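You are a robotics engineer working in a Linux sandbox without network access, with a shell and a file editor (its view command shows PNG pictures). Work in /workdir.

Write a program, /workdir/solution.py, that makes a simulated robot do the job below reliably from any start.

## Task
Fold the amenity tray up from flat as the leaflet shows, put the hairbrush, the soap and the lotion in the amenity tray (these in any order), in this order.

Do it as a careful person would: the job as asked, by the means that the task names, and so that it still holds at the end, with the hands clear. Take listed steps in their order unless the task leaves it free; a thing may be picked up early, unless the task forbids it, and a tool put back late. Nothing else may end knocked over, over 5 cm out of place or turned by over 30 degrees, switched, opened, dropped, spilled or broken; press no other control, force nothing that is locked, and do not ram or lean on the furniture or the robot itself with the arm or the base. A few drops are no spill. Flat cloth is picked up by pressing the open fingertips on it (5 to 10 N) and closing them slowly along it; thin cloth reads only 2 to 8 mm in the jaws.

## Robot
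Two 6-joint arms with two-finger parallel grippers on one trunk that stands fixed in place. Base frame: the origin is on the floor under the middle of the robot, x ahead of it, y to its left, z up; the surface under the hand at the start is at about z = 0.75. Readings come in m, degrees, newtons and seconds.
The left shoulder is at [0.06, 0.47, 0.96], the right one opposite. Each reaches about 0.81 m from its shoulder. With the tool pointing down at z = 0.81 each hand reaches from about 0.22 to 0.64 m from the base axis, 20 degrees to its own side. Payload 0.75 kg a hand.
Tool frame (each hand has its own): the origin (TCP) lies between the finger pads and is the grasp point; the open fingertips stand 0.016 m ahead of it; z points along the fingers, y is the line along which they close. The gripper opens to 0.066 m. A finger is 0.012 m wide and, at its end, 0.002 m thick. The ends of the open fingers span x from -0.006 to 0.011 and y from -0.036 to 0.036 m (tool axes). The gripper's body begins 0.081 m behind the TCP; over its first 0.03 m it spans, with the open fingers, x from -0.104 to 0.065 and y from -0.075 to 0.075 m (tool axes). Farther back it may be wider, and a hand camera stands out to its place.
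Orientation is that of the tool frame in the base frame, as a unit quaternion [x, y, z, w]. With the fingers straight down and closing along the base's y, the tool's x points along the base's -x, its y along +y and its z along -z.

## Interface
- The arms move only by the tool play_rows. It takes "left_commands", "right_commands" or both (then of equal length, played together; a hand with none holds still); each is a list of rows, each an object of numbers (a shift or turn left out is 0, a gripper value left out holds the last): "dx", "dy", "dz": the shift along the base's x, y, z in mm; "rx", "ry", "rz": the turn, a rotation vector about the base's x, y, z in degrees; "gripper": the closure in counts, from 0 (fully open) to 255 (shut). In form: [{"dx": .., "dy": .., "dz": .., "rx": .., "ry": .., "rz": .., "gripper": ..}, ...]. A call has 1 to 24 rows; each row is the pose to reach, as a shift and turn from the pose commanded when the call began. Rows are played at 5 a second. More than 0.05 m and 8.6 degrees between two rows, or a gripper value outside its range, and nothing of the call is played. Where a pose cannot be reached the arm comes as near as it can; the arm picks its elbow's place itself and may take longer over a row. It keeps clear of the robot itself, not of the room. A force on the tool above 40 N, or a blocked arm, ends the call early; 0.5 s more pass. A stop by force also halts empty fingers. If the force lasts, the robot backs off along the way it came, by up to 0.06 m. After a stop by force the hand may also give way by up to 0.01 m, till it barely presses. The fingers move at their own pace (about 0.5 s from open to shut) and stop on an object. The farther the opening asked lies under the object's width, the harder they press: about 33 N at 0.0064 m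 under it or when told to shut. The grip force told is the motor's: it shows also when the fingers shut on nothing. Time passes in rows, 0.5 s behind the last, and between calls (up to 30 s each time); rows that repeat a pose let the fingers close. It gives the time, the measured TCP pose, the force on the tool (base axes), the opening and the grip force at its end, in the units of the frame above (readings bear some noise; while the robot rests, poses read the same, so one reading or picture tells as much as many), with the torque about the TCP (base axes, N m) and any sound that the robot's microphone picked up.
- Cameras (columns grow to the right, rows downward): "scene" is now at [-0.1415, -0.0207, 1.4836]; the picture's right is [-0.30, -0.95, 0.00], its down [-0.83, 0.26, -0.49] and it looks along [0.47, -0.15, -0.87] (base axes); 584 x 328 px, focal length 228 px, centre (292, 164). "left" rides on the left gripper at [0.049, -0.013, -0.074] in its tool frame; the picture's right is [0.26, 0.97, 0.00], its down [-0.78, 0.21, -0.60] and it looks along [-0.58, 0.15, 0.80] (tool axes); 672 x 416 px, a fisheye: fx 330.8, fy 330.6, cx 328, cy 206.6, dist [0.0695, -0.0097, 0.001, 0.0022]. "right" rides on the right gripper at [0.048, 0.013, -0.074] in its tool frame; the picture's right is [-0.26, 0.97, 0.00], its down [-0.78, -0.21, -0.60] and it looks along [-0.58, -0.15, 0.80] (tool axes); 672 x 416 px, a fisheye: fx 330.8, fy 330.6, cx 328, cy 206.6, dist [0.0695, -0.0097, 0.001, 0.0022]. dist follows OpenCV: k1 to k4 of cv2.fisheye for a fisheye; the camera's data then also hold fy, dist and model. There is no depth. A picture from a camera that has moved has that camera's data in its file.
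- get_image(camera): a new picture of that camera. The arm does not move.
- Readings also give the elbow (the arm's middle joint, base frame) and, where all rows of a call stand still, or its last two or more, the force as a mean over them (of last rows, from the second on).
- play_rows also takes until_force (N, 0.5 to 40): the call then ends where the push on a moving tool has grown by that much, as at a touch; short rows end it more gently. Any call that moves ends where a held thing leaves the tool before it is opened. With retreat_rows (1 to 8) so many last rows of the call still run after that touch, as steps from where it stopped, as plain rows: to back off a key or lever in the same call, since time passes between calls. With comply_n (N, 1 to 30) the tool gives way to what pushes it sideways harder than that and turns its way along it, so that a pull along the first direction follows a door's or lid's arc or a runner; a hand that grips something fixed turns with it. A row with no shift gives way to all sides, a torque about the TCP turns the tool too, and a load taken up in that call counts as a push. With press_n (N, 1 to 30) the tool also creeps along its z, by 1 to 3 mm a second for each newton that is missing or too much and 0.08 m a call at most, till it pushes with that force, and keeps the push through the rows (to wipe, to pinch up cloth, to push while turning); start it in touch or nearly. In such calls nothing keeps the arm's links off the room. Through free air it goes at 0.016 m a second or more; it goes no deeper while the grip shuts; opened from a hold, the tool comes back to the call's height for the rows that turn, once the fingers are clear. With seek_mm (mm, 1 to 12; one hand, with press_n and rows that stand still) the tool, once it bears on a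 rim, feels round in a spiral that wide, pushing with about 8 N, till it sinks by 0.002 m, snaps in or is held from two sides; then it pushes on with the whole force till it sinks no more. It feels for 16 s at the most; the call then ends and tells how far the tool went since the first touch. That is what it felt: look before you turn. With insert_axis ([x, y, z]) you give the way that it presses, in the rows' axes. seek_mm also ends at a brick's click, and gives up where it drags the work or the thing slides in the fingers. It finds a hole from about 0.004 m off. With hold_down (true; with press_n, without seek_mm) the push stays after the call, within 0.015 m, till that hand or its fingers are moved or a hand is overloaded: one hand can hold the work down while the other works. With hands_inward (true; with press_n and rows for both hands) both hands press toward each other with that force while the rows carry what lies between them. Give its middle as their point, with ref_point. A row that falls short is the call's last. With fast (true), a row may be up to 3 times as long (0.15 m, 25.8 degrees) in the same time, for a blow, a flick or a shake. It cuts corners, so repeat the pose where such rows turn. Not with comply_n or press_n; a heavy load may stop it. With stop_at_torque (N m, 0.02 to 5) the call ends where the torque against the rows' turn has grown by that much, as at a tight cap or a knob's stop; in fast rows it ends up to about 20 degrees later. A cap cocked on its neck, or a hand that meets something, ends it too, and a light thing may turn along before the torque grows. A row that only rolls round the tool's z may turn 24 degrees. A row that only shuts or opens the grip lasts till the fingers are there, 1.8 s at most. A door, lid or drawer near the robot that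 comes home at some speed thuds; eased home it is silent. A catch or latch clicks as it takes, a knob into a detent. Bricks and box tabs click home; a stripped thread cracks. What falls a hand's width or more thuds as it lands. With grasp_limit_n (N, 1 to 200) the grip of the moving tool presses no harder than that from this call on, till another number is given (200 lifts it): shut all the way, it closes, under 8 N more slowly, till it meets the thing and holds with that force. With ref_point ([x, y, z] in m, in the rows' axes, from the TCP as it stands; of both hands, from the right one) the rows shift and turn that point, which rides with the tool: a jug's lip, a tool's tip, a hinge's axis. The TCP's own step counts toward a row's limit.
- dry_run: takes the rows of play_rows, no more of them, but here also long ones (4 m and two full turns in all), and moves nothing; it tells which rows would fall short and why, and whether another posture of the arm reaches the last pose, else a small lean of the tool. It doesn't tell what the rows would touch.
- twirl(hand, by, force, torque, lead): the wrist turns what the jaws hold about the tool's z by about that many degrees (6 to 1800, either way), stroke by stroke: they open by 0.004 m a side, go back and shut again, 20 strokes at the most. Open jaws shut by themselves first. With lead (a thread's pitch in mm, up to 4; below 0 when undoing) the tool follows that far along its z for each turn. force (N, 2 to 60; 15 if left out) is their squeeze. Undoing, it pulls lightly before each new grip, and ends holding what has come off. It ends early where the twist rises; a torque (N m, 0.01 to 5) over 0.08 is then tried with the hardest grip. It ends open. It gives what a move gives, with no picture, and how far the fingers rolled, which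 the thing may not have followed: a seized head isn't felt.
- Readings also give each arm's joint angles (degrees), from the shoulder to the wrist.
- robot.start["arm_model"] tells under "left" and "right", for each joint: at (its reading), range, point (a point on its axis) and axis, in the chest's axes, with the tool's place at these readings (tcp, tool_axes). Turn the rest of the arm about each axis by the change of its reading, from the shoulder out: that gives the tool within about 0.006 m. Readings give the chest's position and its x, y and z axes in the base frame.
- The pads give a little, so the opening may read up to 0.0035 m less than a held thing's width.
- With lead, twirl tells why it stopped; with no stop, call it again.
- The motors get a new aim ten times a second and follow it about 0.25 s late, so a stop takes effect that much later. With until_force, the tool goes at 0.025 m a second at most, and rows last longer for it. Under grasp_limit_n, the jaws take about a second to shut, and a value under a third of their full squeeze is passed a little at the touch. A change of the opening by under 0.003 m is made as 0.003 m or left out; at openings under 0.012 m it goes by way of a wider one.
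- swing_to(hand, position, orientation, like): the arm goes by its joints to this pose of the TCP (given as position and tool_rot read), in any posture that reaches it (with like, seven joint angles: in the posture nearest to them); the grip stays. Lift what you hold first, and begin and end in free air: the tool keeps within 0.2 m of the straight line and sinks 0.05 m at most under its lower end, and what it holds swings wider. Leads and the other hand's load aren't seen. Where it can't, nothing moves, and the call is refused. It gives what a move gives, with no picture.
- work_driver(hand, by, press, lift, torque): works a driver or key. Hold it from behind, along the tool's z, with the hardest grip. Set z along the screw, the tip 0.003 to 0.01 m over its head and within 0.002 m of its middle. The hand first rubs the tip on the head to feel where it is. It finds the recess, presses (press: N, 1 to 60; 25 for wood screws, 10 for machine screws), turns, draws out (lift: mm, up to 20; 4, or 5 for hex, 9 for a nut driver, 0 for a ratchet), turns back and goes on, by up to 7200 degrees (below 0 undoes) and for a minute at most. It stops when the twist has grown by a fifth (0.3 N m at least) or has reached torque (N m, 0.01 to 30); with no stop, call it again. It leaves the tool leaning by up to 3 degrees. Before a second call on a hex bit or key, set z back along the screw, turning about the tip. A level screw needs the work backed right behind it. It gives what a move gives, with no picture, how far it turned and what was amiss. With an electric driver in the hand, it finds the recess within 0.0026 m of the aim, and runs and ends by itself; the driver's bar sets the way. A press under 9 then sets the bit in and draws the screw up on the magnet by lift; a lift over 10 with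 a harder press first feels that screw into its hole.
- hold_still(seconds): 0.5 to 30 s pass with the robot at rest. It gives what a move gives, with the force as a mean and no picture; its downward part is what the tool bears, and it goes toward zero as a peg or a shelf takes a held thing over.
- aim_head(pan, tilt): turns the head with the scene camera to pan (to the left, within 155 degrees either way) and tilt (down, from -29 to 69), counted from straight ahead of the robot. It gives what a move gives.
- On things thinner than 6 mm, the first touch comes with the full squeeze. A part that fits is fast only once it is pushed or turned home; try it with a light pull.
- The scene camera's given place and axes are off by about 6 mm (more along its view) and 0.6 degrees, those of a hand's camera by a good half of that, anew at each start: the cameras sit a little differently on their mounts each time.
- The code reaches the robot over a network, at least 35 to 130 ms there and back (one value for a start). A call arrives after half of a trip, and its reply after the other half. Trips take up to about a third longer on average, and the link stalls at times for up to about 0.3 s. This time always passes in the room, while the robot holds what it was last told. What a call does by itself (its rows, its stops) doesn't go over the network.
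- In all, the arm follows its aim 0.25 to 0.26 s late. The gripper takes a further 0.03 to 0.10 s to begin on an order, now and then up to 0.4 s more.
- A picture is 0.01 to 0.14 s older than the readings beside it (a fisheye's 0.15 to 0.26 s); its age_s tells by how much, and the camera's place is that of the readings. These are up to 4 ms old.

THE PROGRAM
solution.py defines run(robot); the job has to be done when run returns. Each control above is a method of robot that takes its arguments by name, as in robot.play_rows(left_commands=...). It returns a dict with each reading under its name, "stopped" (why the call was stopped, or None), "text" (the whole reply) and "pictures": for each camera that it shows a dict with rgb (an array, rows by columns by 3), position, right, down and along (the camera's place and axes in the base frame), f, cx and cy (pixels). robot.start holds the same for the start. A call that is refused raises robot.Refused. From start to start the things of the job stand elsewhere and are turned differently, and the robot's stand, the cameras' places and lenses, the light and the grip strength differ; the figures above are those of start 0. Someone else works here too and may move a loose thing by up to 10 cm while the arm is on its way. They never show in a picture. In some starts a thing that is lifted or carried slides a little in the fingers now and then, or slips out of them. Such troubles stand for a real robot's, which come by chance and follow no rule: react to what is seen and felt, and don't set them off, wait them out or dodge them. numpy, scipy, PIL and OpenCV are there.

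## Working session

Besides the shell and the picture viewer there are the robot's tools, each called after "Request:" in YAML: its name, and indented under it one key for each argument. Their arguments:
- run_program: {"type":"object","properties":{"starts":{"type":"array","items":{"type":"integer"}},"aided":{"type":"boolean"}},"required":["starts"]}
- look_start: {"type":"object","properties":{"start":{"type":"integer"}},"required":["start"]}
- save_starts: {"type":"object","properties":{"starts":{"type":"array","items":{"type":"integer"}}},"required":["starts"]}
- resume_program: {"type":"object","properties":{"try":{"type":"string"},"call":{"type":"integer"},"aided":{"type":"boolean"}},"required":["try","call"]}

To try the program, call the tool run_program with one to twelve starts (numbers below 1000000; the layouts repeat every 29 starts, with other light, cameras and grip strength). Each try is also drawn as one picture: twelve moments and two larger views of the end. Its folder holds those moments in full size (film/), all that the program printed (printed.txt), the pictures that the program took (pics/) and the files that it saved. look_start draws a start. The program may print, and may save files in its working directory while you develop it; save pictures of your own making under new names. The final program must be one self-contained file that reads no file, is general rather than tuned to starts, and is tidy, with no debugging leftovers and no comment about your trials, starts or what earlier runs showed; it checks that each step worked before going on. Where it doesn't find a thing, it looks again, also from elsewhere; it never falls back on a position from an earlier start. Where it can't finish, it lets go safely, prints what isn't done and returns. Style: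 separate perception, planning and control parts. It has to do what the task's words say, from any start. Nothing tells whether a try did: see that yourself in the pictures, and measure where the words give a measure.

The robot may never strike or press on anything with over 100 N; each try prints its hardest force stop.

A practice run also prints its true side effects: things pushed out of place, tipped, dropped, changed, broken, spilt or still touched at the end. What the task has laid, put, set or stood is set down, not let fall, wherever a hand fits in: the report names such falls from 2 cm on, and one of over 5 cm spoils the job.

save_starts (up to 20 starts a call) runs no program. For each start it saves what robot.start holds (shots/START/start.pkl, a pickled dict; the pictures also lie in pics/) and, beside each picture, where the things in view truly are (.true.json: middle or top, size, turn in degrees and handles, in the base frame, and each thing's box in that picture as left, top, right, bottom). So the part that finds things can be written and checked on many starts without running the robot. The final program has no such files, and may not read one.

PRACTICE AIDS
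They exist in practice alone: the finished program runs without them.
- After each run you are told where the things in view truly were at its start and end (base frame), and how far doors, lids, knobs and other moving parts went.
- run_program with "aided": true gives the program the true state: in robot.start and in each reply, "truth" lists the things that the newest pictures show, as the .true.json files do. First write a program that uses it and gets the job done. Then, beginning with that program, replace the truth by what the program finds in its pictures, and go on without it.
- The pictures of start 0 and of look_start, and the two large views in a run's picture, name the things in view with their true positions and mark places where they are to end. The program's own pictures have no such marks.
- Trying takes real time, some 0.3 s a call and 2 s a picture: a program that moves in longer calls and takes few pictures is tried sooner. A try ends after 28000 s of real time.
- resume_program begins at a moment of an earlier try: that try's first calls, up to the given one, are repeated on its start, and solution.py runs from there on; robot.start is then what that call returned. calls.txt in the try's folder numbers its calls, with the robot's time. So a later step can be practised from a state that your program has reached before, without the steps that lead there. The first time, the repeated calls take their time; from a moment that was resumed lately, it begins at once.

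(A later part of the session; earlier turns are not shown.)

```bash
cd /workdir; ls; wc -l dev/*.py; ls runs
```

```text
dev
last.sh
pics
pics.sh
runs
shots
solution.py
start0
tmp
  101 dev/aid.py
    9 dev/base0.py
    7 dev/build.py
   57 dev/cal0.py
  231 dev/p1_geometry.py
  104 dev/p2_tray.py
  222 dev/p3_perception.py
  137 dev/p5_control.py
   10 dev/x1.py
   21 dev/x2.py
   14 dev/x3.py
  913 total
003_start22
004_start22
004_start51
005_start22
006_start22
007_start22
008_start22
009_start22
010_start22
011_start22
012_start22
```

```bash
cd /workdir; cat dev/p1_geometry.py dev/p2_tray.py
```

```text
"""Folds the roll-end amenity tray and packs the hairbrush, the soap and the lotion into it.

Lengths are in millimetres and angles in degrees, except at the robot's interface.
"""
import itertools
from dataclasses import dataclass, field, replace

import cv2
import numpy as np
from scipy.ndimage import map_coordinates
from scipy.optimize import least_squares
from scipy.spatial.transform import Rotation

# ======================================================================================
# Geometry
# ======================================================================================

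X, Y, Z = np.eye(3)


def vec(*values):
    return np.array(values, float)


def unit(v):
    v = np.asarray(v, float)
    return v / (np.linalg.norm(v, axis=-1, keepdims=True) + 1e-12)


def sind(angle):
    return np.sin(np.radians(angle))


def cosd(angle):
    return np.cos(np.radians(angle))


def bearing(x, y):
    return np.degrees(np.arctan2(y, x))


def wrap(angle, period=360.0):
    return (angle + period / 2) % period - period / 2


def turn(rotation_vector):
    """The matrix of a rotation vector."""
    return cv2.Rodrigues(np.radians(np.asarray(rotation_vector, float)))[0]


def turn_of(matrix):
    """The rotation vector of a matrix."""
    return Rotation.from_matrix(matrix).as_rotvec(degrees=True)


def axes_from(z, x):
    """Axes with the given z, and with x as near to the given one as it can be."""
    z = unit(z)
    x = unit(x - z * np.dot(x, z))
    return np.column_stack([x, np.cross(z, x), z])


class Pose:
    """A rigid placement: axes R and origin p."""

    def __init__(self, R=None, p=(0, 0, 0)):
        self.R = np.eye(3) if R is None else R
        self.p = np.array(p, float)

    @staticmethod
    def level(x, y, z, yaw):
        return Pose(turn(Z * yaw), (x, y, z))

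    @staticmethod
    def about(point, rotation_vector):
        R = turn(rotation_vector)
        return Pose(R, point - R @ point)

    def __matmul__(self, other):
        return Pose(self.R @ other.R, self.R @ other.p + self.p)

    def __call__(self, points):
        return np.asarray(points, float) @ self.R.T + self.p

    def inverse(self):
        return Pose(self.R.T, -self.R.T @ self.p)

    def shifted(self, by):
        return Pose(self.R, self.p + by)

    def nudged(self, step):
        """Shifted by step[:3] and turned about its own origin by step[3:6]."""
        return Pose(turn(step[3:6]) @ self.R, self.p + step[:3])

    def step_to(self, other):
        return np.r_[other.p - self.p, turn_of(other.R @ self.R.T)]

    @property
    def yaw(self):
        return bearing(self.R[0, 0], self.R[1, 0])


# ======================================================================================
# Models of the robot
# ======================================================================================

JOINTS = [0, 1, 3, 4, 5, 6]
TIP_AHEAD = 16.0
FULL_OPENING = 66.0
TOOL_IN_LINK = np.array([[0, 0, 1], [0, 1, 0], [-1, 0, 0]], float)


@dataclass
class Chain:
    """An arm's kinematics. Poses are those of the tool's axes at the fingertips."""
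    sense: float
    shoulder: Pose
    lengths: np.ndarray
    zero: np.ndarray
    limits: np.ndarray

    @staticmethod
    def from_model(model, chest):
        points = (np.array(model["point"]) + chest) * 1000
        tcp = (np.array(model["tcp"]) + chest) * 1000
        upper, fore, hand = points[3] - points[1], points[5] - points[3], tcp - points[5]
        lean = bearing(upper[2], np.dot(upper, np.cross(model["axis"][1], Z))) - model["at"][1]
        lengths = np.linalg.norm([upper, fore, hand], axis=1) + [0, 0, TIP_AHEAD]
        return Chain(np.sign(model["axis"][0][2]), Pose(p=points[1]), lengths,
                     vec(0, lean, -90 - lean, 0, 0, 0), np.array(model["range"])[JOINTS])

    def links(self, joints):
        """The fingertips' pose, and each joint's axis and a point on it."""
        q = joints + self.zero
        s = self.sense
        waist = self.shoulder.R @ turn(Z * s * q[0])
        elbow = self.shoulder.p + waist @ vec(sind(q[1]), 0, cosd(q[1])) * self.lengths[0]
        forearm = waist @ turn(Y * (q[1] + q[2])) @ turn(X * s * q[3])
        wrist = elbow + forearm[:, 0] * self.lengths[1]
        hand = forearm @ turn(Y * q[4]) @ turn(X * s * q[5])
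        axes = [s * waist[:, 2], waist[:, 1], waist[:, 1], s * forearm[:, 0], forearm[:, 1], s * hand[:, 0]]
        points = [self.shoulder.p, self.shoulder.p, elbow, wrist, wrist, wrist]
        return Pose(hand @ TOOL_IN_LINK, wrist + hand[:, 0] * self.lengths[2]), np.array(axes), np.array(points)

    def pose(self, joints):
        return self.links(joints)[0]

    def solve(self, pose):
        """The joint angles for a pose, elbow up; an arm that falls short comes out straight."""
        local = self.shoulder.inverse() @ pose
        wrist = local.p - local.R[:, 2] * self.lengths[2]
        a, b = self.lengths[:2]
        span = np.clip(np.linalg.norm(wrist), 100, a + b - 1e-6)
        heading = bearing(wrist[0], wrist[1])
        rise = bearing(np.hypot(wrist[0], wrist[1]), wrist[2])
        lean = 90 - rise - np.degrees(np.arccos((a * a + span * span - b * b) / (2 * a * span)))
        pitch = np.degrees(np.arccos((b * b + span * span - a * a) / (2 * b * span))) - rise
        M = (turn(Z * heading) @ turn(Y * pitch)).T @ local.R @ TOOL_IN_LINK.T
        bend = np.degrees(np.arccos(np.clip(M[0, 0], -1, 1)))
        s = self.sense
        return vec(s * heading, lean, pitch - lean, s * bearing(-M[2, 0], M[1, 0]), bend,
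                   s * bearing(M[0, 2], M[0, 1])) - self.zero

    def spare_reach(self, pose):
        wrist = pose.p - pose.R[:, 2] * self.lengths[2]
        return self.lengths[:2].sum() - np.linalg.norm(wrist - self.shoulder.p)

    def reaches(self, pose, margin=0.0):
        joints = self.solve(pose)
        room = np.minimum(joints - self.limits[:, 0], self.limits[:, 1] - joints)
        return self.spare_reach(pose) > 2 + margin and room.min() > 2.5 + margin / 2 and joints[4] > 6 + margin / 2

    def way(self, start, goal):
        """Poses on the straight line to the goal, turned as the joints would turn the tool."""
        first, last = self.solve(start), self.solve(goal)
        count = int(max(np.abs(last - first).max() / 5.5, np.linalg.norm(goal.p - start.p) / 28)) + 1
        poses = []
        for share in np.arange(1, count + 1) / count:
            by_joints = self.pose(first + share * (last - first))
            straight = Pose(by_joints.R, start.p + share * (goal.p - start.p))
            poses.append(straight)
            outward = unit(straight.p - straight.R[:, 2] * self.lengths[2] - self.shoulder.p)
            straight.p -= outward * max(0.0, min(15.0, self.spare_reach(by_joints)) - self.spare_reach(straight))
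        return poses[:-1] + [goal]

    def loads(self, joints):
        """The joints' torques from gravity (N m), and their torques per newton at the fingertips."""
        tip, axes, points = self.links(joints)
        shoulder, elbow, wrist = points[1:4]
        masses = [(1, 0.80, (shoulder + 2 * elbow) / 3), (2, 0.32, 0.65 * elbow + 0.35 * wrist),
                  (3, 0.41, 0.15 * elbow + 0.85 * wrist), (4, 0.12, wrist + 45 * tip.R[:, 2]),
                  (5, 0.65, tip((-8, 0, -126)))]
        gravity = np.zeros(6)
        for link, mass, centre in masses:
            lever = (centre - points) / 1000
            torque = 9.81 * mass * (lever[:, 0] * axes[:, 1] - lever[:, 1] * axes[:, 0])
            gravity[:link + 1] += torque[:link + 1]
        return gravity, np.cross(axes, tip.p - points) / 1000

    def corrected(self, errors):
        """The chain with errors of its joints' zeros (6), its mounting (5) and its two long links."""
        return replace(self, zero=self.zero + errors[:6],
                       shoulder=self.shoulder.nudged(np.r_[errors[6:11], 0]),
                       lengths=self.lengths + np.r_[errors[11:13], 0])


SAG_PER_NM = vec(0, 0.158, 0.160, 0.75, 0.5, 0)
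GIVE_PER_NM = vec(0.17, 0.165, 0.165, 0.72, 0.72, 0.72)
FRICTION = vec(0.19, 0.16, 0.37, 0.16, 0.09, 0.29)
FRICTION_PER_NM = vec(0, 0.076, 0.02, 0, 0, 0)

# A finger in the fingertips' frame; its y counts from half the opening.
TIP_FROM, TIP_TO, TIP_THICKNESS = -1.7, 8.1, 2.0
FINGER_EDGES = [((8.1, 2.05, 0), (16.4, 19.55, -40.5), 0.08, 0.9),
                ((8.1, 0.05, 0), (-1.7, 0.05, 0), 0.25, 0.75),
                ((-1.7, 0.05, 0), (-21.6, 5.6, -55.5), 0.05, 0.95)]
FINGER_SECTIONS = [(0, -1.7, 8.1, 0, 2), (-40, -16, 16.4, 4, 19.5), (-52, -21, 19.5, 4, 22),
                   (-62, -24, 30, 2, 22), (-74, -27, 31, 2, 22)]


def box_corners(xs, ys, zs):
    return np.array(list(itertools.product(xs, ys, zs)), float)


def finger_pieces(opening):
    """The corners of the convex pieces that make up both fingers."""
    rings = [box_corners((x0, x1), (y0 + opening / 2, y1 + opening / 2), (z,))
             for z, x0, x1, y0, y1 in FINGER_SECTIONS]
    return [np.vstack(pair) * (1, side, 1) for side in (1, -1) for pair in zip(rings, rings[1:])]


# ======================================================================================
# Model of the tray
# ======================================================================================
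# Its frame lies on the table under the middle of its floor, with x along its length.

CARD = 3.0
WALL_HINGE, WALL_EDGE = 59.0, 107.2
EAR_HINGE, EAR_EDGE = 95.0, 150.3
OUTER_HINGE, TOP_HINGE, INNER_HINGE, INNER_EDGE = 98.3, 146.3, 153.2, 199.8
SIDES = (1, -1)


@dataclass
class Panel:
    parent: object
    hinge: np.ndarray
    outward: np.ndarray
    outline: np.ndarray


def blank_panels():
    """The panels of the flat blank, each after the one that it hangs on."""
    def mirrored(half):
        return np.array(half + [(x, -y) for x, y in half[::-1]])

    def hinge(x, y):
        return vec(x, y, CARD / 2)

    wall = np.array([(-EAR_HINGE, WALL_HINGE), (-EAR_HINGE, WALL_EDGE),
                     (EAR_HINGE, WALL_EDGE), (EAR_HINGE, WALL_HINGE)])
    ear = np.array([(EAR_HINGE, 63), (EAR_HINGE, 105.2), (125.1, 103.3),
                    (EAR_EDGE, 89.3), (EAR_EDGE, 67), (144, 63)])
    outer = mirrored([(OUTER_HINGE, 60.3), (142, 60.3), (TOP_HINGE, 56.7)])
    top = mirrored([(TOP_HINGE, 56.7), (INNER_HINGE, 56.3)])
    inner = mirrored([(INNER_HINGE, 56.3), (INNER_EDGE, 53.4)])
    panels = {"floor": Panel(None, None, None, mirrored([(-OUTER_HINGE, WALL_HINGE), (OUTER_HINGE, WALL_HINGE)]))}
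    for side in SIDES:
        panels["wall", side] = Panel("floor", hinge(0, side * WALL_HINGE), side * Y, wall * (1, side))
        for end in SIDES:
            panels["ear", end, side] = Panel(("wall", side), hinge(end * EAR_HINGE, 0), end * X, ear * (end, side))
    for end in SIDES:
        panels["outer", end] = Panel("floor", hinge(end * OUTER_HINGE, 0), end * X, outer * (end, 1))
        panels["top", end] = Panel(("outer", end), hinge(end * TOP_HINGE, 0), end * X, top * (end, 1))
        panels["inner", end] = Panel(("top", end), hinge(end * INNER_HINGE, 0), end * X, inner * (end, 1))
    return panels


PANELS = blank_panels()
CREASES = list(PANELS)[1:]


def rim_samples():
    """Points along the panels' cut edges: panel, place, the edge's outward normal, the face's normal."""
    samples = []
    for index, panel in enumerate(PANELS.values()):
        middle = panel.outline.mean(axis=0)
        for a, b in zip(panel.outline, np.roll(panel.outline, -1, axis=0)):
            length, along = np.linalg.norm(b - a), unit(b - a)
            normal = vec(-along[1], along[0])
            normal *= np.sign(normal @ (a - middle))
            for x, y in a + np.arange(4, length - 3.5, 3.0)[:, None] * along:
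                if not (abs(x) > INNER_EDGE - 1 and 17 < abs(y) < 46):
                    samples += [(index, x, y, 0, *normal, 0, -1), (index, x, y, CARD, *normal, 0, 1)]
    table = np.array(samples)
    return table[:, 0].astype(int), table[:, 1:4], table[:, 4:7], table[:, 7:8] * Z


RIM_PANEL, RIM_PLACE, RIM_OUTWARD, RIM_FACE = rim_samples()


@dataclass
class Tray:
    """Where the tray lies and how far each crease is folded."""
    pose: Pose
    folds: dict = field(default_factory=lambda: dict.fromkeys(CREASES, 0.0))

    def panel_poses(self):
        poses = {"floor": self.pose}
        for name in CREASES:
            panel = PANELS[name]
            axis = vec(panel.outward[1], -panel.outward[0], 0)
            poses[name] = poses[panel.parent] @ Pose.about(panel.hinge, axis * self.folds[name])
        return poses

    def prisms(self):
        """The corners of each panel in the base frame: those of its lower face, then of its upper one."""
        return {name: pose([(x, y, z) for z in (0, CARD) for x, y in PANELS[name].outline])
                for name, pose in self.panel_poses().items()}

    def rims(self, which=slice(None)):
        """Places, edge normals and face normals of the rim samples in the base frame."""
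        poses = self.panel_poses().values()
        R = np.array([pose.R for pose in poses])[RIM_PANEL[which]]
        p = np.array([pose.p for pose in poses])[RIM_PANEL[which]]
        place, outward, face = (np.einsum("nij,nj->ni", R, v[which]) for v in (RIM_PLACE, RIM_OUTWARD, RIM_FACE))
        return place + p, outward, face

    def with_folds(self, changes):
        return Tray(self.pose, {**self.folds, **changes})

    def slid(self, dx, dy, dyaw):
        return Tray(self.pose.nudged(vec(dx, dy, 0, 0, 0, dyaw)), self.folds)
```

```bash
cd /workdir; cat dev/p5_control.py dev/aid.py dev/build.py dev/x3.py
```

```text
# ======================================================================================
# Control
# ======================================================================================

ROW_KEYS = ("dx", "dy", "dz", "rx", "ry", "rz")
MAX_ROWS = 24
TIP_TO_TCP = Pose(p=(0, 0, -TIP_AHEAD))


class Setback(Exception):
    """A step did not go as planned."""


@dataclass
class Waypoint:
    """A pose of the fingertips, with the opening and the force that they are to exert there."""
    pose: Pose
    opening: float = None
    push: np.ndarray = field(default_factory=lambda: np.zeros(3))


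class Arm:
    """One arm's state, and the commands that take it to true poses in spite of sag and friction."""

    def __init__(self, name, start):
        self.name = name
        chest = np.round(start["chest position"], 3)
        self.nominal = self.chain = Chain.from_model(start["arm_model"][name], chest)
        self.read(start)
        self.nominal_mount = self.mount = self.reported.inverse() @ reported_camera(start["pictures"][name])
        self.commanded = self.reported
        self.aim = Waypoint(self.pose, self.opening)
        self.slack = np.zeros(6)

    def read(self, reply):
        R = Rotation.from_quat(reply[self.name + "_tool_rot"]).as_matrix()
        self.reported = Pose(R, np.array(reply[self.name + "_position"]) * 1000 + TIP_AHEAD * R[:, 2])
        self.joints = self.nominal.solve(self.reported)
        self.opening = reply[self.name + "_gripper_width"] * 1000
        self.force = np.array(reply[self.name + "_wrist_force"])

    @property
    def pose(self):
        return self.chain.pose(self.joints)

    def command_for(self, waypoint):
        """The pose to command for the next waypoint, which becomes the arm's aim."""
        joints = self.chain.solve(waypoint.pose)
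        self.slack = np.clip(self.slack + (joints - self.chain.solve(self.aim.pose)) / 0.04, -1, 1)
        self.aim = waypoint
        gravity, per_newton = self.nominal.loads(joints)
        friction = (FRICTION + FRICTION_PER_NM * np.abs(gravity)) * self.slack
        return self.nominal.pose(joints - SAG_PER_NM * gravity + friction + GIVE_PER_NM * (per_newton @ waypoint.push))

    def resume_from_readings(self):
        """Estimates the commanded pose after a call that did not reach its last row."""
        self.aim = Waypoint(self.pose, self.aim.opening)
        self.commanded = self.command_for(self.aim)

    def rows_for(self, waypoints):
        origin = self.commanded @ TIP_TO_TCP
        rows = []
        for waypoint in waypoints:
            self.commanded = self.command_for(waypoint)
            row = dict(zip(ROW_KEYS, map(float, origin.step_to(self.commanded @ TIP_TO_TCP))))
            row["gripper"] = int(round(255 * np.clip(1 - waypoint.opening / FULL_OPENING, 0, 1)))
            rows.append(row)
        return rows

    def steps_along(self, waypoints, stride):
        """Waypoints no farther apart than the stride, from the present aim on."""
        steps, last = [], self.aim
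        for goal in waypoints:
            goal = replace(goal, opening=last.opening if goal.opening is None else goal.opening)
            way = last.pose.step_to(goal.pose)
            count = int(np.ceil(max(np.linalg.norm(way[:3]) / stride, np.linalg.norm(way[3:]) / min(6.0, stride), 1)))
            for share in np.arange(1, count + 1) / count:
                steps.append(Waypoint(last.pose.nudged(way * share), last.opening + share * (goal.opening - last.opening),
                                      last.push + share * (goal.push - last.push)))
            last = goal
        return steps


class Rig:
    """The robot's arms and cameras."""

    def __init__(self, robot):
        self.robot = robot
        self.left, self.right = self.arms = [Arm(name, robot.start) for name in ("left", "right")]
        self.reply = robot.start

    def take(self, reply):
        self.reply = reply
        for arm in self.arms:
            arm.read(reply)

    def swing(self, arm, pose):
        """Goes to a pose in free air by an absolute command, which makes the commanded pose known."""
        arm.commanded = arm.command_for(Waypoint(pose, arm.aim.opening))
        tcp = arm.commanded @ TIP_TO_TCP
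        self.take(self.robot.swing_to(hand=arm.name, position=(tcp.p / 1000).tolist(),
                                      orientation=Rotation.from_matrix(tcp.R).as_quat().tolist()))

    def travel(self, arm, pose, opening=None):
        """Goes to a pose through free air, turning the wrist the way that its joints allow."""
        path = [Waypoint(step, opening) for step in arm.chain.way(arm.aim.pose, pose)]
        self.move(arm, *path, stride=30.0)

    def move(self, arm, *waypoints, stride=20.0):
        self.move_together({arm: waypoints}, stride)

    def move_together(self, paths, stride=20.0):
        steps = {arm: arm.steps_along([w if isinstance(w, Waypoint) else Waypoint(w) for w in path], stride)
                 for arm, path in paths.items()}
        for arm, path in steps.items():
            if not all(arm.chain.reaches(step.pose) for step in path):
                raise Setback(f"the {arm.name} arm cannot follow the path")
        length = max(map(len, steps.values()))
        steps = {arm: path + path[-1:] * (length - len(path)) for arm, path in steps.items()}
        for first in range(0, length, MAX_ROWS):
            rows = {arm.name + "_commands": arm.rows_for(path[first:first + MAX_ROWS]) for arm, path in steps.items()}
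            self.take(self.robot.play_rows(**rows))
            if self.reply["stopped"]:
                raise Setback(self.reply["stopped"])
            if "out of reach" in self.reply["text"]:
                raise Setback("a pose was out of reach")

    def grip(self, arm, opening):
        self.move(arm, *[replace(arm.aim, opening=opening)] * 2)

    def look(self, arm):
        picture = self.robot.get_image(camera=arm.name)["pictures"][arm.name]
        view = View(picture, arm.pose @ arm.mount)
        view.hide([arm.pose(piece) for piece in finger_pieces(arm.opening)], 3)
        return view


# ---------------- dev helpers ----------------
import pickle, base64, zlib, traceback, time
np.set_printoptions(precision=1, suppress=True, linewidth=200)
GAUGE=[Pose()];LOG=[];VIEWS=[];TRUTH={}
def say(*a): LOG.append(' '.join(f'{x:.1f}' if isinstance(x,float) else str(x) for x in a))
TN={('wall',1):'back wall',('wall',-1):'front wall'}
for _e,_n in((1,'right'),(-1,'left')):
    TN.update({('ear',_e,1):_n+' back ear',('ear',_e,-1):_n+' front ear',('outer',_e):_n+' outer wall',('top',_e):_n+' wall top',('inner',_e):_n+' inner wall'})
def true_tray(T,like=None):
    if 'amenity tray' not in T: return None
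    t=T['amenity tray'];tray=Tray(Pose.level(t['centre'][0]*1000,t['centre'][1]*1000,750,t['yaw']))
    tray=tray.with_folds({k:T['amenity tray '+n]['now'] if 'amenity tray '+n in T else np.nan for k,n in TN.items()})
    A=[0j];B=[complex(*t['centre'][:2])*1000];P=Tray(Pose(),{k:np.nan_to_num(v) for k,v in tray.folds.items()}).panel_poses()
    for k,n in TN.items():
        par=PANELS[k].parent;ok=True
        while par!='floor': ok&=np.isfinite(tray.folds[par]);par=PANELS[par].parent
        if 'amenity tray '+n in T and ok:
            A.append(complex(*P[k](PANELS[k].hinge+(Y*83.7*k[2] if k[0]=='ear' else 0))[:2]));B.append(complex(*T['amenity tray '+n]['pivot'][:2])*1000)
    A=np.array(A);B=np.array(B);a=np.angle(((B-B.mean())*np.conj(A-A.mean())).sum()+3000*np.exp(1j*np.radians(t['yaw'])));c=B.mean()-A.mean()*np.exp(1j*a)
    tray.pose=Pose.level(c.real,c.imag,750,np.degrees(a))
    if like is not None and abs(wrap(like.yaw-tray.pose.yaw))>90:
        tray=Tray(tray.pose@Pose.level(0,0,0,180),{k:tray.folds[(k[0],*[-v for v in k[1:]])] for k in CREASES})
    if like is not None: tray.pose=GAUGE[0]@tray.pose
    tray.tilt=t.get('tilt');tray.z=t['centre'][2]*1000
    return tray
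def show(t):
    if t is None: return 'none'
    f=lambda *k:'%.0f'%t.folds[k]
    return f"[{t.pose.p[0]:.1f} {t.pose.p[1]:.1f} {t.pose.yaw:.1f}{' tilt %s'%t.tilt if getattr(t,'tilt',0) else ''}] W {f('wall',1)},{f('wall',-1)} "+' '.join(f"{'+' if e>0 else '-'}(e {f('ear',e,1)},{f('ear',e,-1)} o {f('outer',e)},{f('top',e)},{f('inner',e)})" for e in SIDES)
class Spy:
    def __init__(s,robot,n=0): s.r=robot;s.start=robot.start;s.Refused=robot.Refused;s.n=n;s.note(robot.start)
    def note(s,r):
        if r.get('truth') is not None: TRUTH.clear();TRUTH.update({t['name']:t for t in r['truth']})
    def __getattr__(s,k):
        if k.startswith('__'): raise AttributeError(k)
        def f(**kw):
            s.n+=1;r=getattr(s.r,k)(**kw);s.note(r)
            extra=[l for l in r['text'].split('\n') if not l.startswith(('clock','left_','right_','chest','head','left joints','right joints','taken','every row'))]
            if extra: say(f'  #{s.n}',' | '.join(extra)[:260])
            return r
        return f
def snap(rig,cam,tag=''):
    if cam=='scene': p=rig.robot.get_image(camera='scene')['pictures']['scene'];v=View(p,reported_camera(p))
    else: v=rig.look(getattr(rig,cam))
    cv2.imwrite(f'v{rig.robot.n:04d}_{tag}.png',v.rgb[...,::-1]);return v
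def status(rig,tray,tag,arm=None):
    t=true_tray(TRUTH,tray.pose);s=''
    if arm:
        inv=(t or tray).pose.inverse();s=f' tip {inv(arm.pose((3.2,0,0)))} err {inv.R@(arm.pose.p-arm.aim.pose.p)} F {inv.R@arm.force} w {arm.opening:.1f}'
    say(f'#{rig.robot.n}',tag,show(t)+s);return t
def plain(o):
    if isinstance(o,dict): return {k:plain(v) for k,v in o.items()}
    if isinstance(o,(list,tuple)): return type(o)(plain(v) for v in o)
    if type(o).__name__ in globals() and hasattr(o,'__dict__'): return {'__c':type(o).__name__,**{k:plain(v) for k,v in vars(o).items() if k not in('robot','smooth','teal')}}
    return o
def fancy(o):
    if isinstance(o,dict):
        d={k:fancy(v) for k,v in o.items()}
        if '__c' in d:
            x=object.__new__(globals()[d.pop('__c')]);x.__dict__.update(d)
            if isinstance(x,Rig): x.arms=[x.left,x.right]
            return x
        return d
    if isinstance(o,(list,tuple)): return type(o)(fancy(v) for v in o)
    return o
def checkpoint(rig,**kw):
    rig.reply={k:v for k,v in rig.reply.items() if k!='pictures'}
    pickle.dump(plain(dict(rig=rig,n=rig.robot.n,**kw)),open(f'cp{rig.robot.n}.pkl','wb'));say('checkpoint',rig.robot.n)
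def restore(robot):
    d=fancy(pickle.loads(zlib.decompress(base64.b64decode(STATE))));robot.n=d['n'];d['rig'].robot=robot;return d
def run(robot):
    try: experiment(Spy(robot))
    except Exception: say(traceback.format_exc()[-900:])
    open('log.txt','w').write('\n'.join(LOG)+'\n')
    if VIEWS: pickle.dump(VIEWS,open('views.pkl','wb'))
def gauge(tray):
    GAUGE[0]=Pose();GAUGE[0]=tray.pose@true_tray(TRUTH,tray.pose).pose.inverse()
def aided_calibration(rig,tray):
    S=[];FF={}
    for arm,s in((rig.left,1),(rig.right,-1)):
        rig.swing(arm,Pose(axes_from(-Z,-X),(290,330*s,990)))
    for arm,s in((rig.left,1),(rig.right,-1)):
        out=unit((tray.pose.p-arm.chain.shoulder.p)*(1,1,0));V=[]
        for roll,lean,side,d in((0,5,0,260),(-60,20,15,240),(-110,30,0,270),(0,15,25,230),(60,20,-15,240),(110,30,0,270)):
            for extra in range(0,30,3):
                R=axes_from(-Z+out*np.tan(np.radians(lean+extra))+np.cross(Z,out)*np.tan(np.radians(side)),turn(Z*roll)@-out)
                p=Pose(R,tray.pose.p-R@unit(vec(-0.35,0.13*s,0.9))*d-R@arm.mount.p)
                if arm.chain.spare_reach(p)>20:break
            rig.travel(arm,p);v=rig.look(arm);V.append(v);o=locate_camera(v,tray)
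            if o: S.append(Sighting(arm.name,arm.joints,0,tray.pose,*o))
            else: say('no fit',arm.name,roll)
        FF[arm.name]=locate_mount(V,arm.mount,arm.opening)
        rig.travel(arm,Pose(axes_from(-Z,-X),(290,250*s,950)))
    t=time.time();ch,mo,lies=calibrate({a.name:a.nominal for a in rig.arms},{a.name:a.nominal_mount for a in rig.arms},FF,S)
    say('calib',time.time()-t,'tray err',tray.pose.step_to(lies[0]))
    for a in rig.arms:
        a.chain,a.mount=ch[a.name],mo[a.name];a.aim=replace(a.aim,pose=a.pose);say(a.name,a.chain.zero-a.nominal.zero,a.nominal_mount.step_to(a.mount),a.nominal_mount.step_to(FF[a.name][0]))
    return Tray(lies[0])
def tool(T,point,z,x,at=(3.2,0,0)):
    R=axes_from(np.array(z,float),np.array(x,float));return T@Pose(R,point-R@np.array(at,float))
def leanz(*pairs): return unit(-Z-sum(np.array(d,float)*np.tan(np.radians(a)) for d,a in pairs))
import sys,glob,base64,zlib
src=''.join(open(f).read() for f in sorted(glob.glob('/workdir/dev/p[0-9]*.py')))
if len(sys.argv)>1:
    src+=open('/workdir/dev/aid.py').read()+''.join(open(f'/workdir/dev/{e}.py').read() for e in sys.argv[1].split(','))
    if len(sys.argv)>2: src+='\nSTATE=%r\n'%base64.b64encode(zlib.compress(open(sys.argv[2],'rb').read()))
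src=src.rstrip()+'\n'
compile(src,'solution.py','exec');open('/workdir/solution.py','w').write(src)
def experiment(robot):
    d=restore(robot);rig,tray=d['rig'],d['tray'];gauge(tray)
    L,R=rig.left,rig.right;T=tray.pose;out=-Y
    H=lambda z:tool(T,vec(-75,20,3+z),leanz((-X,35)),X,(-1.7,0,0))
    rig.travel(R,H(60),0);rig.move(R,H(5));rig.move(R,Waypoint(H(0),push=-14*Z),stride=2);status(rig,tray,'hold',R)
    P=lambda r,th,n=0,lean=15:tool(T,vec(30,0,1.5)+out*59+(out*cosd(th)+Z*sind(th))*r+n*(out*sind(th)-Z*cosd(th)),leanz((out,lean),(X,10)),X,(3.2,33,0))
    say('yaxis',T.inverse().R@P(50,0).R[:,1])
    rig.travel(L,P(54,0,-60));rig.move(L,P(54,0,-5));rig.move(L,P(54,0,0.5),stride=2);snap(rig,'left');status(rig,tray,'down',L)
    rig.move(L,P(48,0,0.5),P(44.5,0,0.5),stride=1.5);status(rig,tray,'edge',L)
    for a in(0,20,40):
        rig.move(L,*[P(44.5,t,0.5) for t in range(a+4,a+21,4)]);status(rig,tray,f'arc {a+20}',L)
    snap(rig,'left');rig.move(L,P(60,60));status(rig,tray,'off',L)
    rig.take(robot.hold_still(seconds=5));t=status(rig,tray,'wait');snap(rig,'left')
    checkpoint(rig,tray=tray)
```

```bash
cd /workdir; cat dev/p3_perception.py; cat last.sh pics.sh tmp/mont.py
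```

```text
# ======================================================================================
# Perception
# ======================================================================================

def reported_camera(picture):
    axes = np.column_stack([picture["right"], picture["down"], picture["along"]])
    return Pose(Rotation.from_matrix(axes).as_matrix(), np.array(picture["position"]) * 1000)


def sample(image, pixels, outside=np.nan):
    return map_coordinates(image, [pixels[..., 1], pixels[..., 0]], order=1, cval=outside, output=float)


class View:
    """A picture with its lens, its camera's pose and the parts of it that the robot hides."""

    def __init__(self, picture, camera):
        self.rgb = np.asarray(picture["rgb"])
        self.camera = camera
        self.focal = vec(picture["f"], picture.get("fy", picture["f"]))
        self.centre = vec(picture["cx"], picture["cy"])
        self.fisheye = np.array(picture["dist"]) if picture.get("model") == "fisheye" else None
        self.hidden = np.zeros(self.rgb.shape[:2], np.uint8)
        self.smooth = cv2.GaussianBlur(self.rgb.astype(np.float32), (0, 0), 0.7)
        red, green, blue = np.moveaxis(self.smooth + 6, 2, 0)
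        self.teal = np.log((green + blue) / (2 * red))

    def radius_of(self, angle):
        if self.fisheye is None:
            return np.tan(np.minimum(angle, 1.45))
        return angle * np.polyval([*self.fisheye[::-1], 1], np.minimum(angle, 1.6) ** 2)

    def project(self, points, camera=None):
        camera = camera or self.camera
        local = (points - camera.p) @ camera.R
        off_axis = np.hypot(local[..., 0], local[..., 1]) + 1e-9
        scale = self.radius_of(np.arctan2(off_axis, local[..., 2])) / off_axis
        return local[..., :2] * scale[..., None] * self.focal + self.centre

    def paint(self, mask, solids, camera=None):
        """Draws convex solids, each given by its corners, into a mask."""
        for corners in solids:
            halfway = (corners[:, None] + corners[None]).reshape(-1, 3) / 2
            pixels = np.clip(self.project(halfway, camera), -3000, 3000)
            cv2.fillConvexPoly(mask, cv2.convexHull(np.round(pixels * 8).astype(np.int32)), 1, shift=3)
        return mask

    def hide(self, solids, margin):
        mask = self.paint(np.zeros_like(self.hidden), solids)
        self.hidden |= cv2.dilate(mask, np.ones((2 * margin + 1,) * 2, np.uint8))


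def image_normals(view, camera, points, along, outward):
    """Pixels of edge points and the edges' normals there, which point to the outward side."""
    pixels = view.project(points, camera)
    normals = unit(view.project(points + 0.1 * along, camera) - pixels)[:, ::-1] * (1, -1)
    side = np.sum((view.project(points + 0.1 * outward, camera) - pixels) * normals, axis=1)
    return pixels, normals * np.where(side < 0, -1, 1)[:, None]


def find_steps(channel, pixels, normals, reach, plausible):
    """Looks along each normal for a rise in a channel; gives where it is, and whether there is one.

    plausible(inner, outer) tells which pairs of pixels have the right colours for the edge's two sides.
    """
    span = 12
    offsets = np.arange(-reach - 3, reach + 3.1, 0.5)
    lines = pixels[:, None] + normals[:, None] * offsets[:, None]
    values = sample(channel, lines)
    rise = np.nan_to_num(values[:, 8:-4] - values[:, 4:-8]) * plausible(lines[:, :-span], lines[:, span:])
    rise *= 1 - 0.5 * np.abs(offsets[6:-6]) / reach
    best = rise.argmax(axis=1)
    profile = np.take_along_axis(values, best[:, None] + np.arange(span + 1), axis=1)
    low, high = profile[:, :2].mean(axis=1), profile[:, -2:].mean(axis=1)
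    share = (profile - low[:, None]) / np.maximum(high - low, 1)[:, None]
    offset = offsets[best + span] - 0.5 * (share.sum(axis=1) - 0.5)
    found = (rise.max(axis=1) > 3) & np.isfinite(offset)
    return pixels + normals * np.nan_to_num(offset)[:, None], found


@dataclass
class Edges:
    """Model points matched with edges in a picture."""
    which: np.ndarray
    pixels: np.ndarray
    normals: np.ndarray
    expected: int

    def misfit(self, pixels):
        return np.sum((pixels - self.pixels) * self.normals, axis=1)


def match_outline(view, tray, reach, camera=None):
    """Matches the tray's silhouette with the borders of the teal card in a picture."""
    camera = camera or view.camera
    place, outward, face = tray.rims()
    to_camera = camera.p - place
    contour = np.sum(outward * to_camera, axis=1) * np.sum(face * to_camera, axis=1) < 0
    pixels, normals = image_normals(view, camera, place, np.cross(face, outward), outward + face)
    covered = view.paint(view.hidden.copy(), tray.prisms().values(), camera)
    for distance in (3, 5, 8):
        contour &= sample(covered, pixels + distance * normals, 1) < 0.5
    which = np.flatnonzero(contour & (sample(view.hidden, pixels - 3 * normals, 1) < 0.5))
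    red = view.smooth[..., 0]

    def plausible(inner, outer):
        card, beyond = sample(view.teal, inner), sample(view.teal, outer)
        return ((card > 0.3) & (card - beyond > 0.35) & (beyond < 0.3)
                & (sample(red, outer) > 1.8 * sample(red, inner)) & (sample(view.hidden, outer, 1) < 0.5))

    matched, found = find_steps(red, pixels[which], normals[which], reach, plausible)
    return Edges(which[found], matched[found], normals[which][found], len(which))


def robust_fit(misfit, start, spread, scale):
    """Minimises a robust misfit with a prior round zero; gives the result and the data's information."""
    x = np.array(start, float)
    for _ in range(3):
        residual = misfit(x)
        J = np.column_stack([(misfit(x + step) - residual) / 0.01 for step in 0.01 * np.eye(len(x))])
        step = np.zeros_like(x)
        for _ in range(8):
            weight = 1 / (scale ** 2 + (residual + J @ step) ** 2)
            information = J.T @ (J * weight[:, None])
            step = -np.linalg.solve(information + np.diag(spread ** -2.0), J.T @ (residual * weight) + x / spread ** 2)
        x += step
    return x, information


def locate_camera(view, tray):
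    """The camera's pose that fits a flat blank's outline, and its covariance; None if too little fits."""
    spread = vec(20, 20, 20, 4, 4, 4)
    x = np.zeros(6)
    for reach in (36, 24, 14, 8, 4, 3):
        edges = match_outline(view, tray, reach, view.camera.nudged(x))
        if len(edges.which) < 40:
            return None
        points = tray.rims(edges.which)[0]

        def misfit(step):
            return edges.misfit(view.project(points, view.camera.nudged(step)))

        x, information = robust_fit(misfit, x, spread, max(0.6, reach / 6))
    if np.sum(np.abs(misfit(x)) < 0.8) < max(40, 0.55 * edges.expected):
        return None
    return view.camera.nudged(x), np.linalg.inv(information + np.diag(spread ** -2.0))


def finger_samples(opening):
    """Points on the fingers' outlines as their own camera sees them, with directions along and outward."""
    rows = []
    for side, ((a, b, first, last), outward) in itertools.product(SIDES, zip(FINGER_EDGES, (X + Y, Z - Y, -X - Y))):
        a, b = np.array(a), np.array(b)
        for share in np.linspace(first, last, 10):
            rows.append(np.array([a + share * (b - a) + Y * opening / 2, unit(b - a), outward]) * (1, side, 1))
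    return np.moveaxis(np.array(rows), 1, 0)


def locate_mount(views, mount, opening):
    """The camera's pose on the gripper, from the outlines of the open fingers, and its covariance."""
    points, along, outward = finger_samples(opening)
    image = np.mean([view.smooth[..., 1] for view in views], axis=0)
    spread = vec(5, 5, 5, 0.5, 0.5, 0.5)
    x = np.zeros(6)

    def plausible(inner, outer):
        return sample(image, outer) > 1.15 * sample(image, inner)

    for reach in (26, 16, 8, 4, 3):
        pixels, normals = image_normals(views[0], mount.nudged(x), points, along, outward)
        matched, found = find_steps(image, pixels, normals, reach, plausible)
        edges = Edges(np.flatnonzero(found), matched[found], normals[found], len(points))
        x, information = robust_fit(lambda step: edges.misfit(views[0].project(points[found], mount.nudged(step))),
                                    x, spread, max(0.6, reach / 5))
    return mount.nudged(x), np.linalg.inv(information + np.diag(spread ** -2.0))


def whitener(covariance):
    return np.linalg.inv(np.linalg.cholesky(covariance))


@dataclass
class Sighting:
    """A hand camera's pose as measured on the flat blank, which was taken to lie at a given pose."""
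    hand: str
    joints: np.ndarray
    lie: int
    blank: Pose
    camera: Pose
    covariance: np.ndarray


CHAIN_SPREAD = vec(2, 2, 2, 3, 2, 3, 2, 2, 1, 0.2, 0.2, 0.7, 0.7)
MOUNT_SPREAD = vec(4, 4, 5, 0.5, 0.5, 0.5)
READING_NOISE = vec(0.35, 0.35, 0.35, 0.08, 0.08, 0.08)


def calibrate(chains, mounts, finger_fits, sightings):
    """Fits the arms' errors, the cameras' mounts and the places where the blank lay to all sightings."""
    hands = sorted({s.hand for s in sightings})
    lies = {s.lie: s.blank for s in sightings}
    spread = np.r_[np.tile(np.r_[CHAIN_SPREAD, MOUNT_SPREAD], len(hands)), np.tile(vec(30, 30, 10), len(lies))]
    weights = [whitener(s.covariance + np.diag(READING_NOISE ** 2)) for s in sightings]
    finger_weights = {hand: whitener(finger_fits[hand][1] + np.diag(READING_NOISE ** 2) / 4) for hand in hands}

    def unpack(x):
        arms, slides = x[:19 * len(hands)].reshape(-1, 19), x[19 * len(hands):].reshape(-1, 3)
        return ({hand: chains[hand].corrected(e[:13]) for hand, e in zip(hands, arms)},
                {hand: mounts[hand].nudged(e[13:]) for hand, e in zip(hands, arms)},
                {lie: pose.nudged(vec(e[0], e[1], 0, 0, 0, e[2])) for (lie, pose), e in zip(lies.items(), slides)})

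    def misfit(x):
        chain, mount, blank = unpack(x)
        parts = [weight @ (chain[s.hand].pose(s.joints) @ mount[s.hand]).step_to(
            blank[s.lie] @ s.blank.inverse() @ s.camera) for s, weight in zip(sightings, weights)]
        parts += [finger_weights[hand] @ mount[hand].step_to(finger_fits[hand][0]) for hand in hands]
        return np.concatenate([*parts, x / spread])

    x = least_squares(misfit, np.zeros(len(spread)), x_scale=spread, max_nfev=5).x
    return unpack(least_squares(misfit, x, x_scale=spread, loss="soft_l1", f_scale=2.5, max_nfev=8).x)


#!/bin/bash
d=$(ls -d /workdir/runs/* | tail -1); echo $d; cat $d/log.txt
#!/bin/bash
# pics.sh [cols scale glob dir]
d=${4:-$(ls -d /workdir/runs/* | tail -1)}; python3 /workdir/tmp/mont.py /workdir/tmp/m.png ${1:-3} ${2:-0.7} $(eval ls $d/${3:-v*.png})
import sys,cv2,numpy as np
def mont(files,out,cols=3,scale=1.0,labels=None):
    ims=[cv2.imread(f) if isinstance(f,str) else f for f in files]
    ims=[cv2.resize(i,None,fx=scale,fy=scale,interpolation=cv2.INTER_CUBIC if scale>1 else cv2.INTER_AREA) for i in ims]
    h=max(i.shape[0] for i in ims);w=max(i.shape[1] for i in ims)
    rows=(len(ims)+cols-1)//cols
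    M=np.zeros((rows*h,cols*w,3),np.uint8)
    for k,i in enumerate(ims):
        r,c=divmod(k,cols);M[r*h:r*h+i.shape[0],c*w:c*w+i.shape[1]]=i
        l=labels[k] if labels else (files[k][-28:] if isinstance(files[k],str) else str(k))
        cv2.putText(M,l,(c*w+3,r*h+14),0,0.45,(0,255,255),1)
    cv2.imwrite(out,M)
if __name__=='__main__':
    mont(sys.argv[4:],sys.argv[1],int(sys.argv[2]),float(sys.argv[3]))
```

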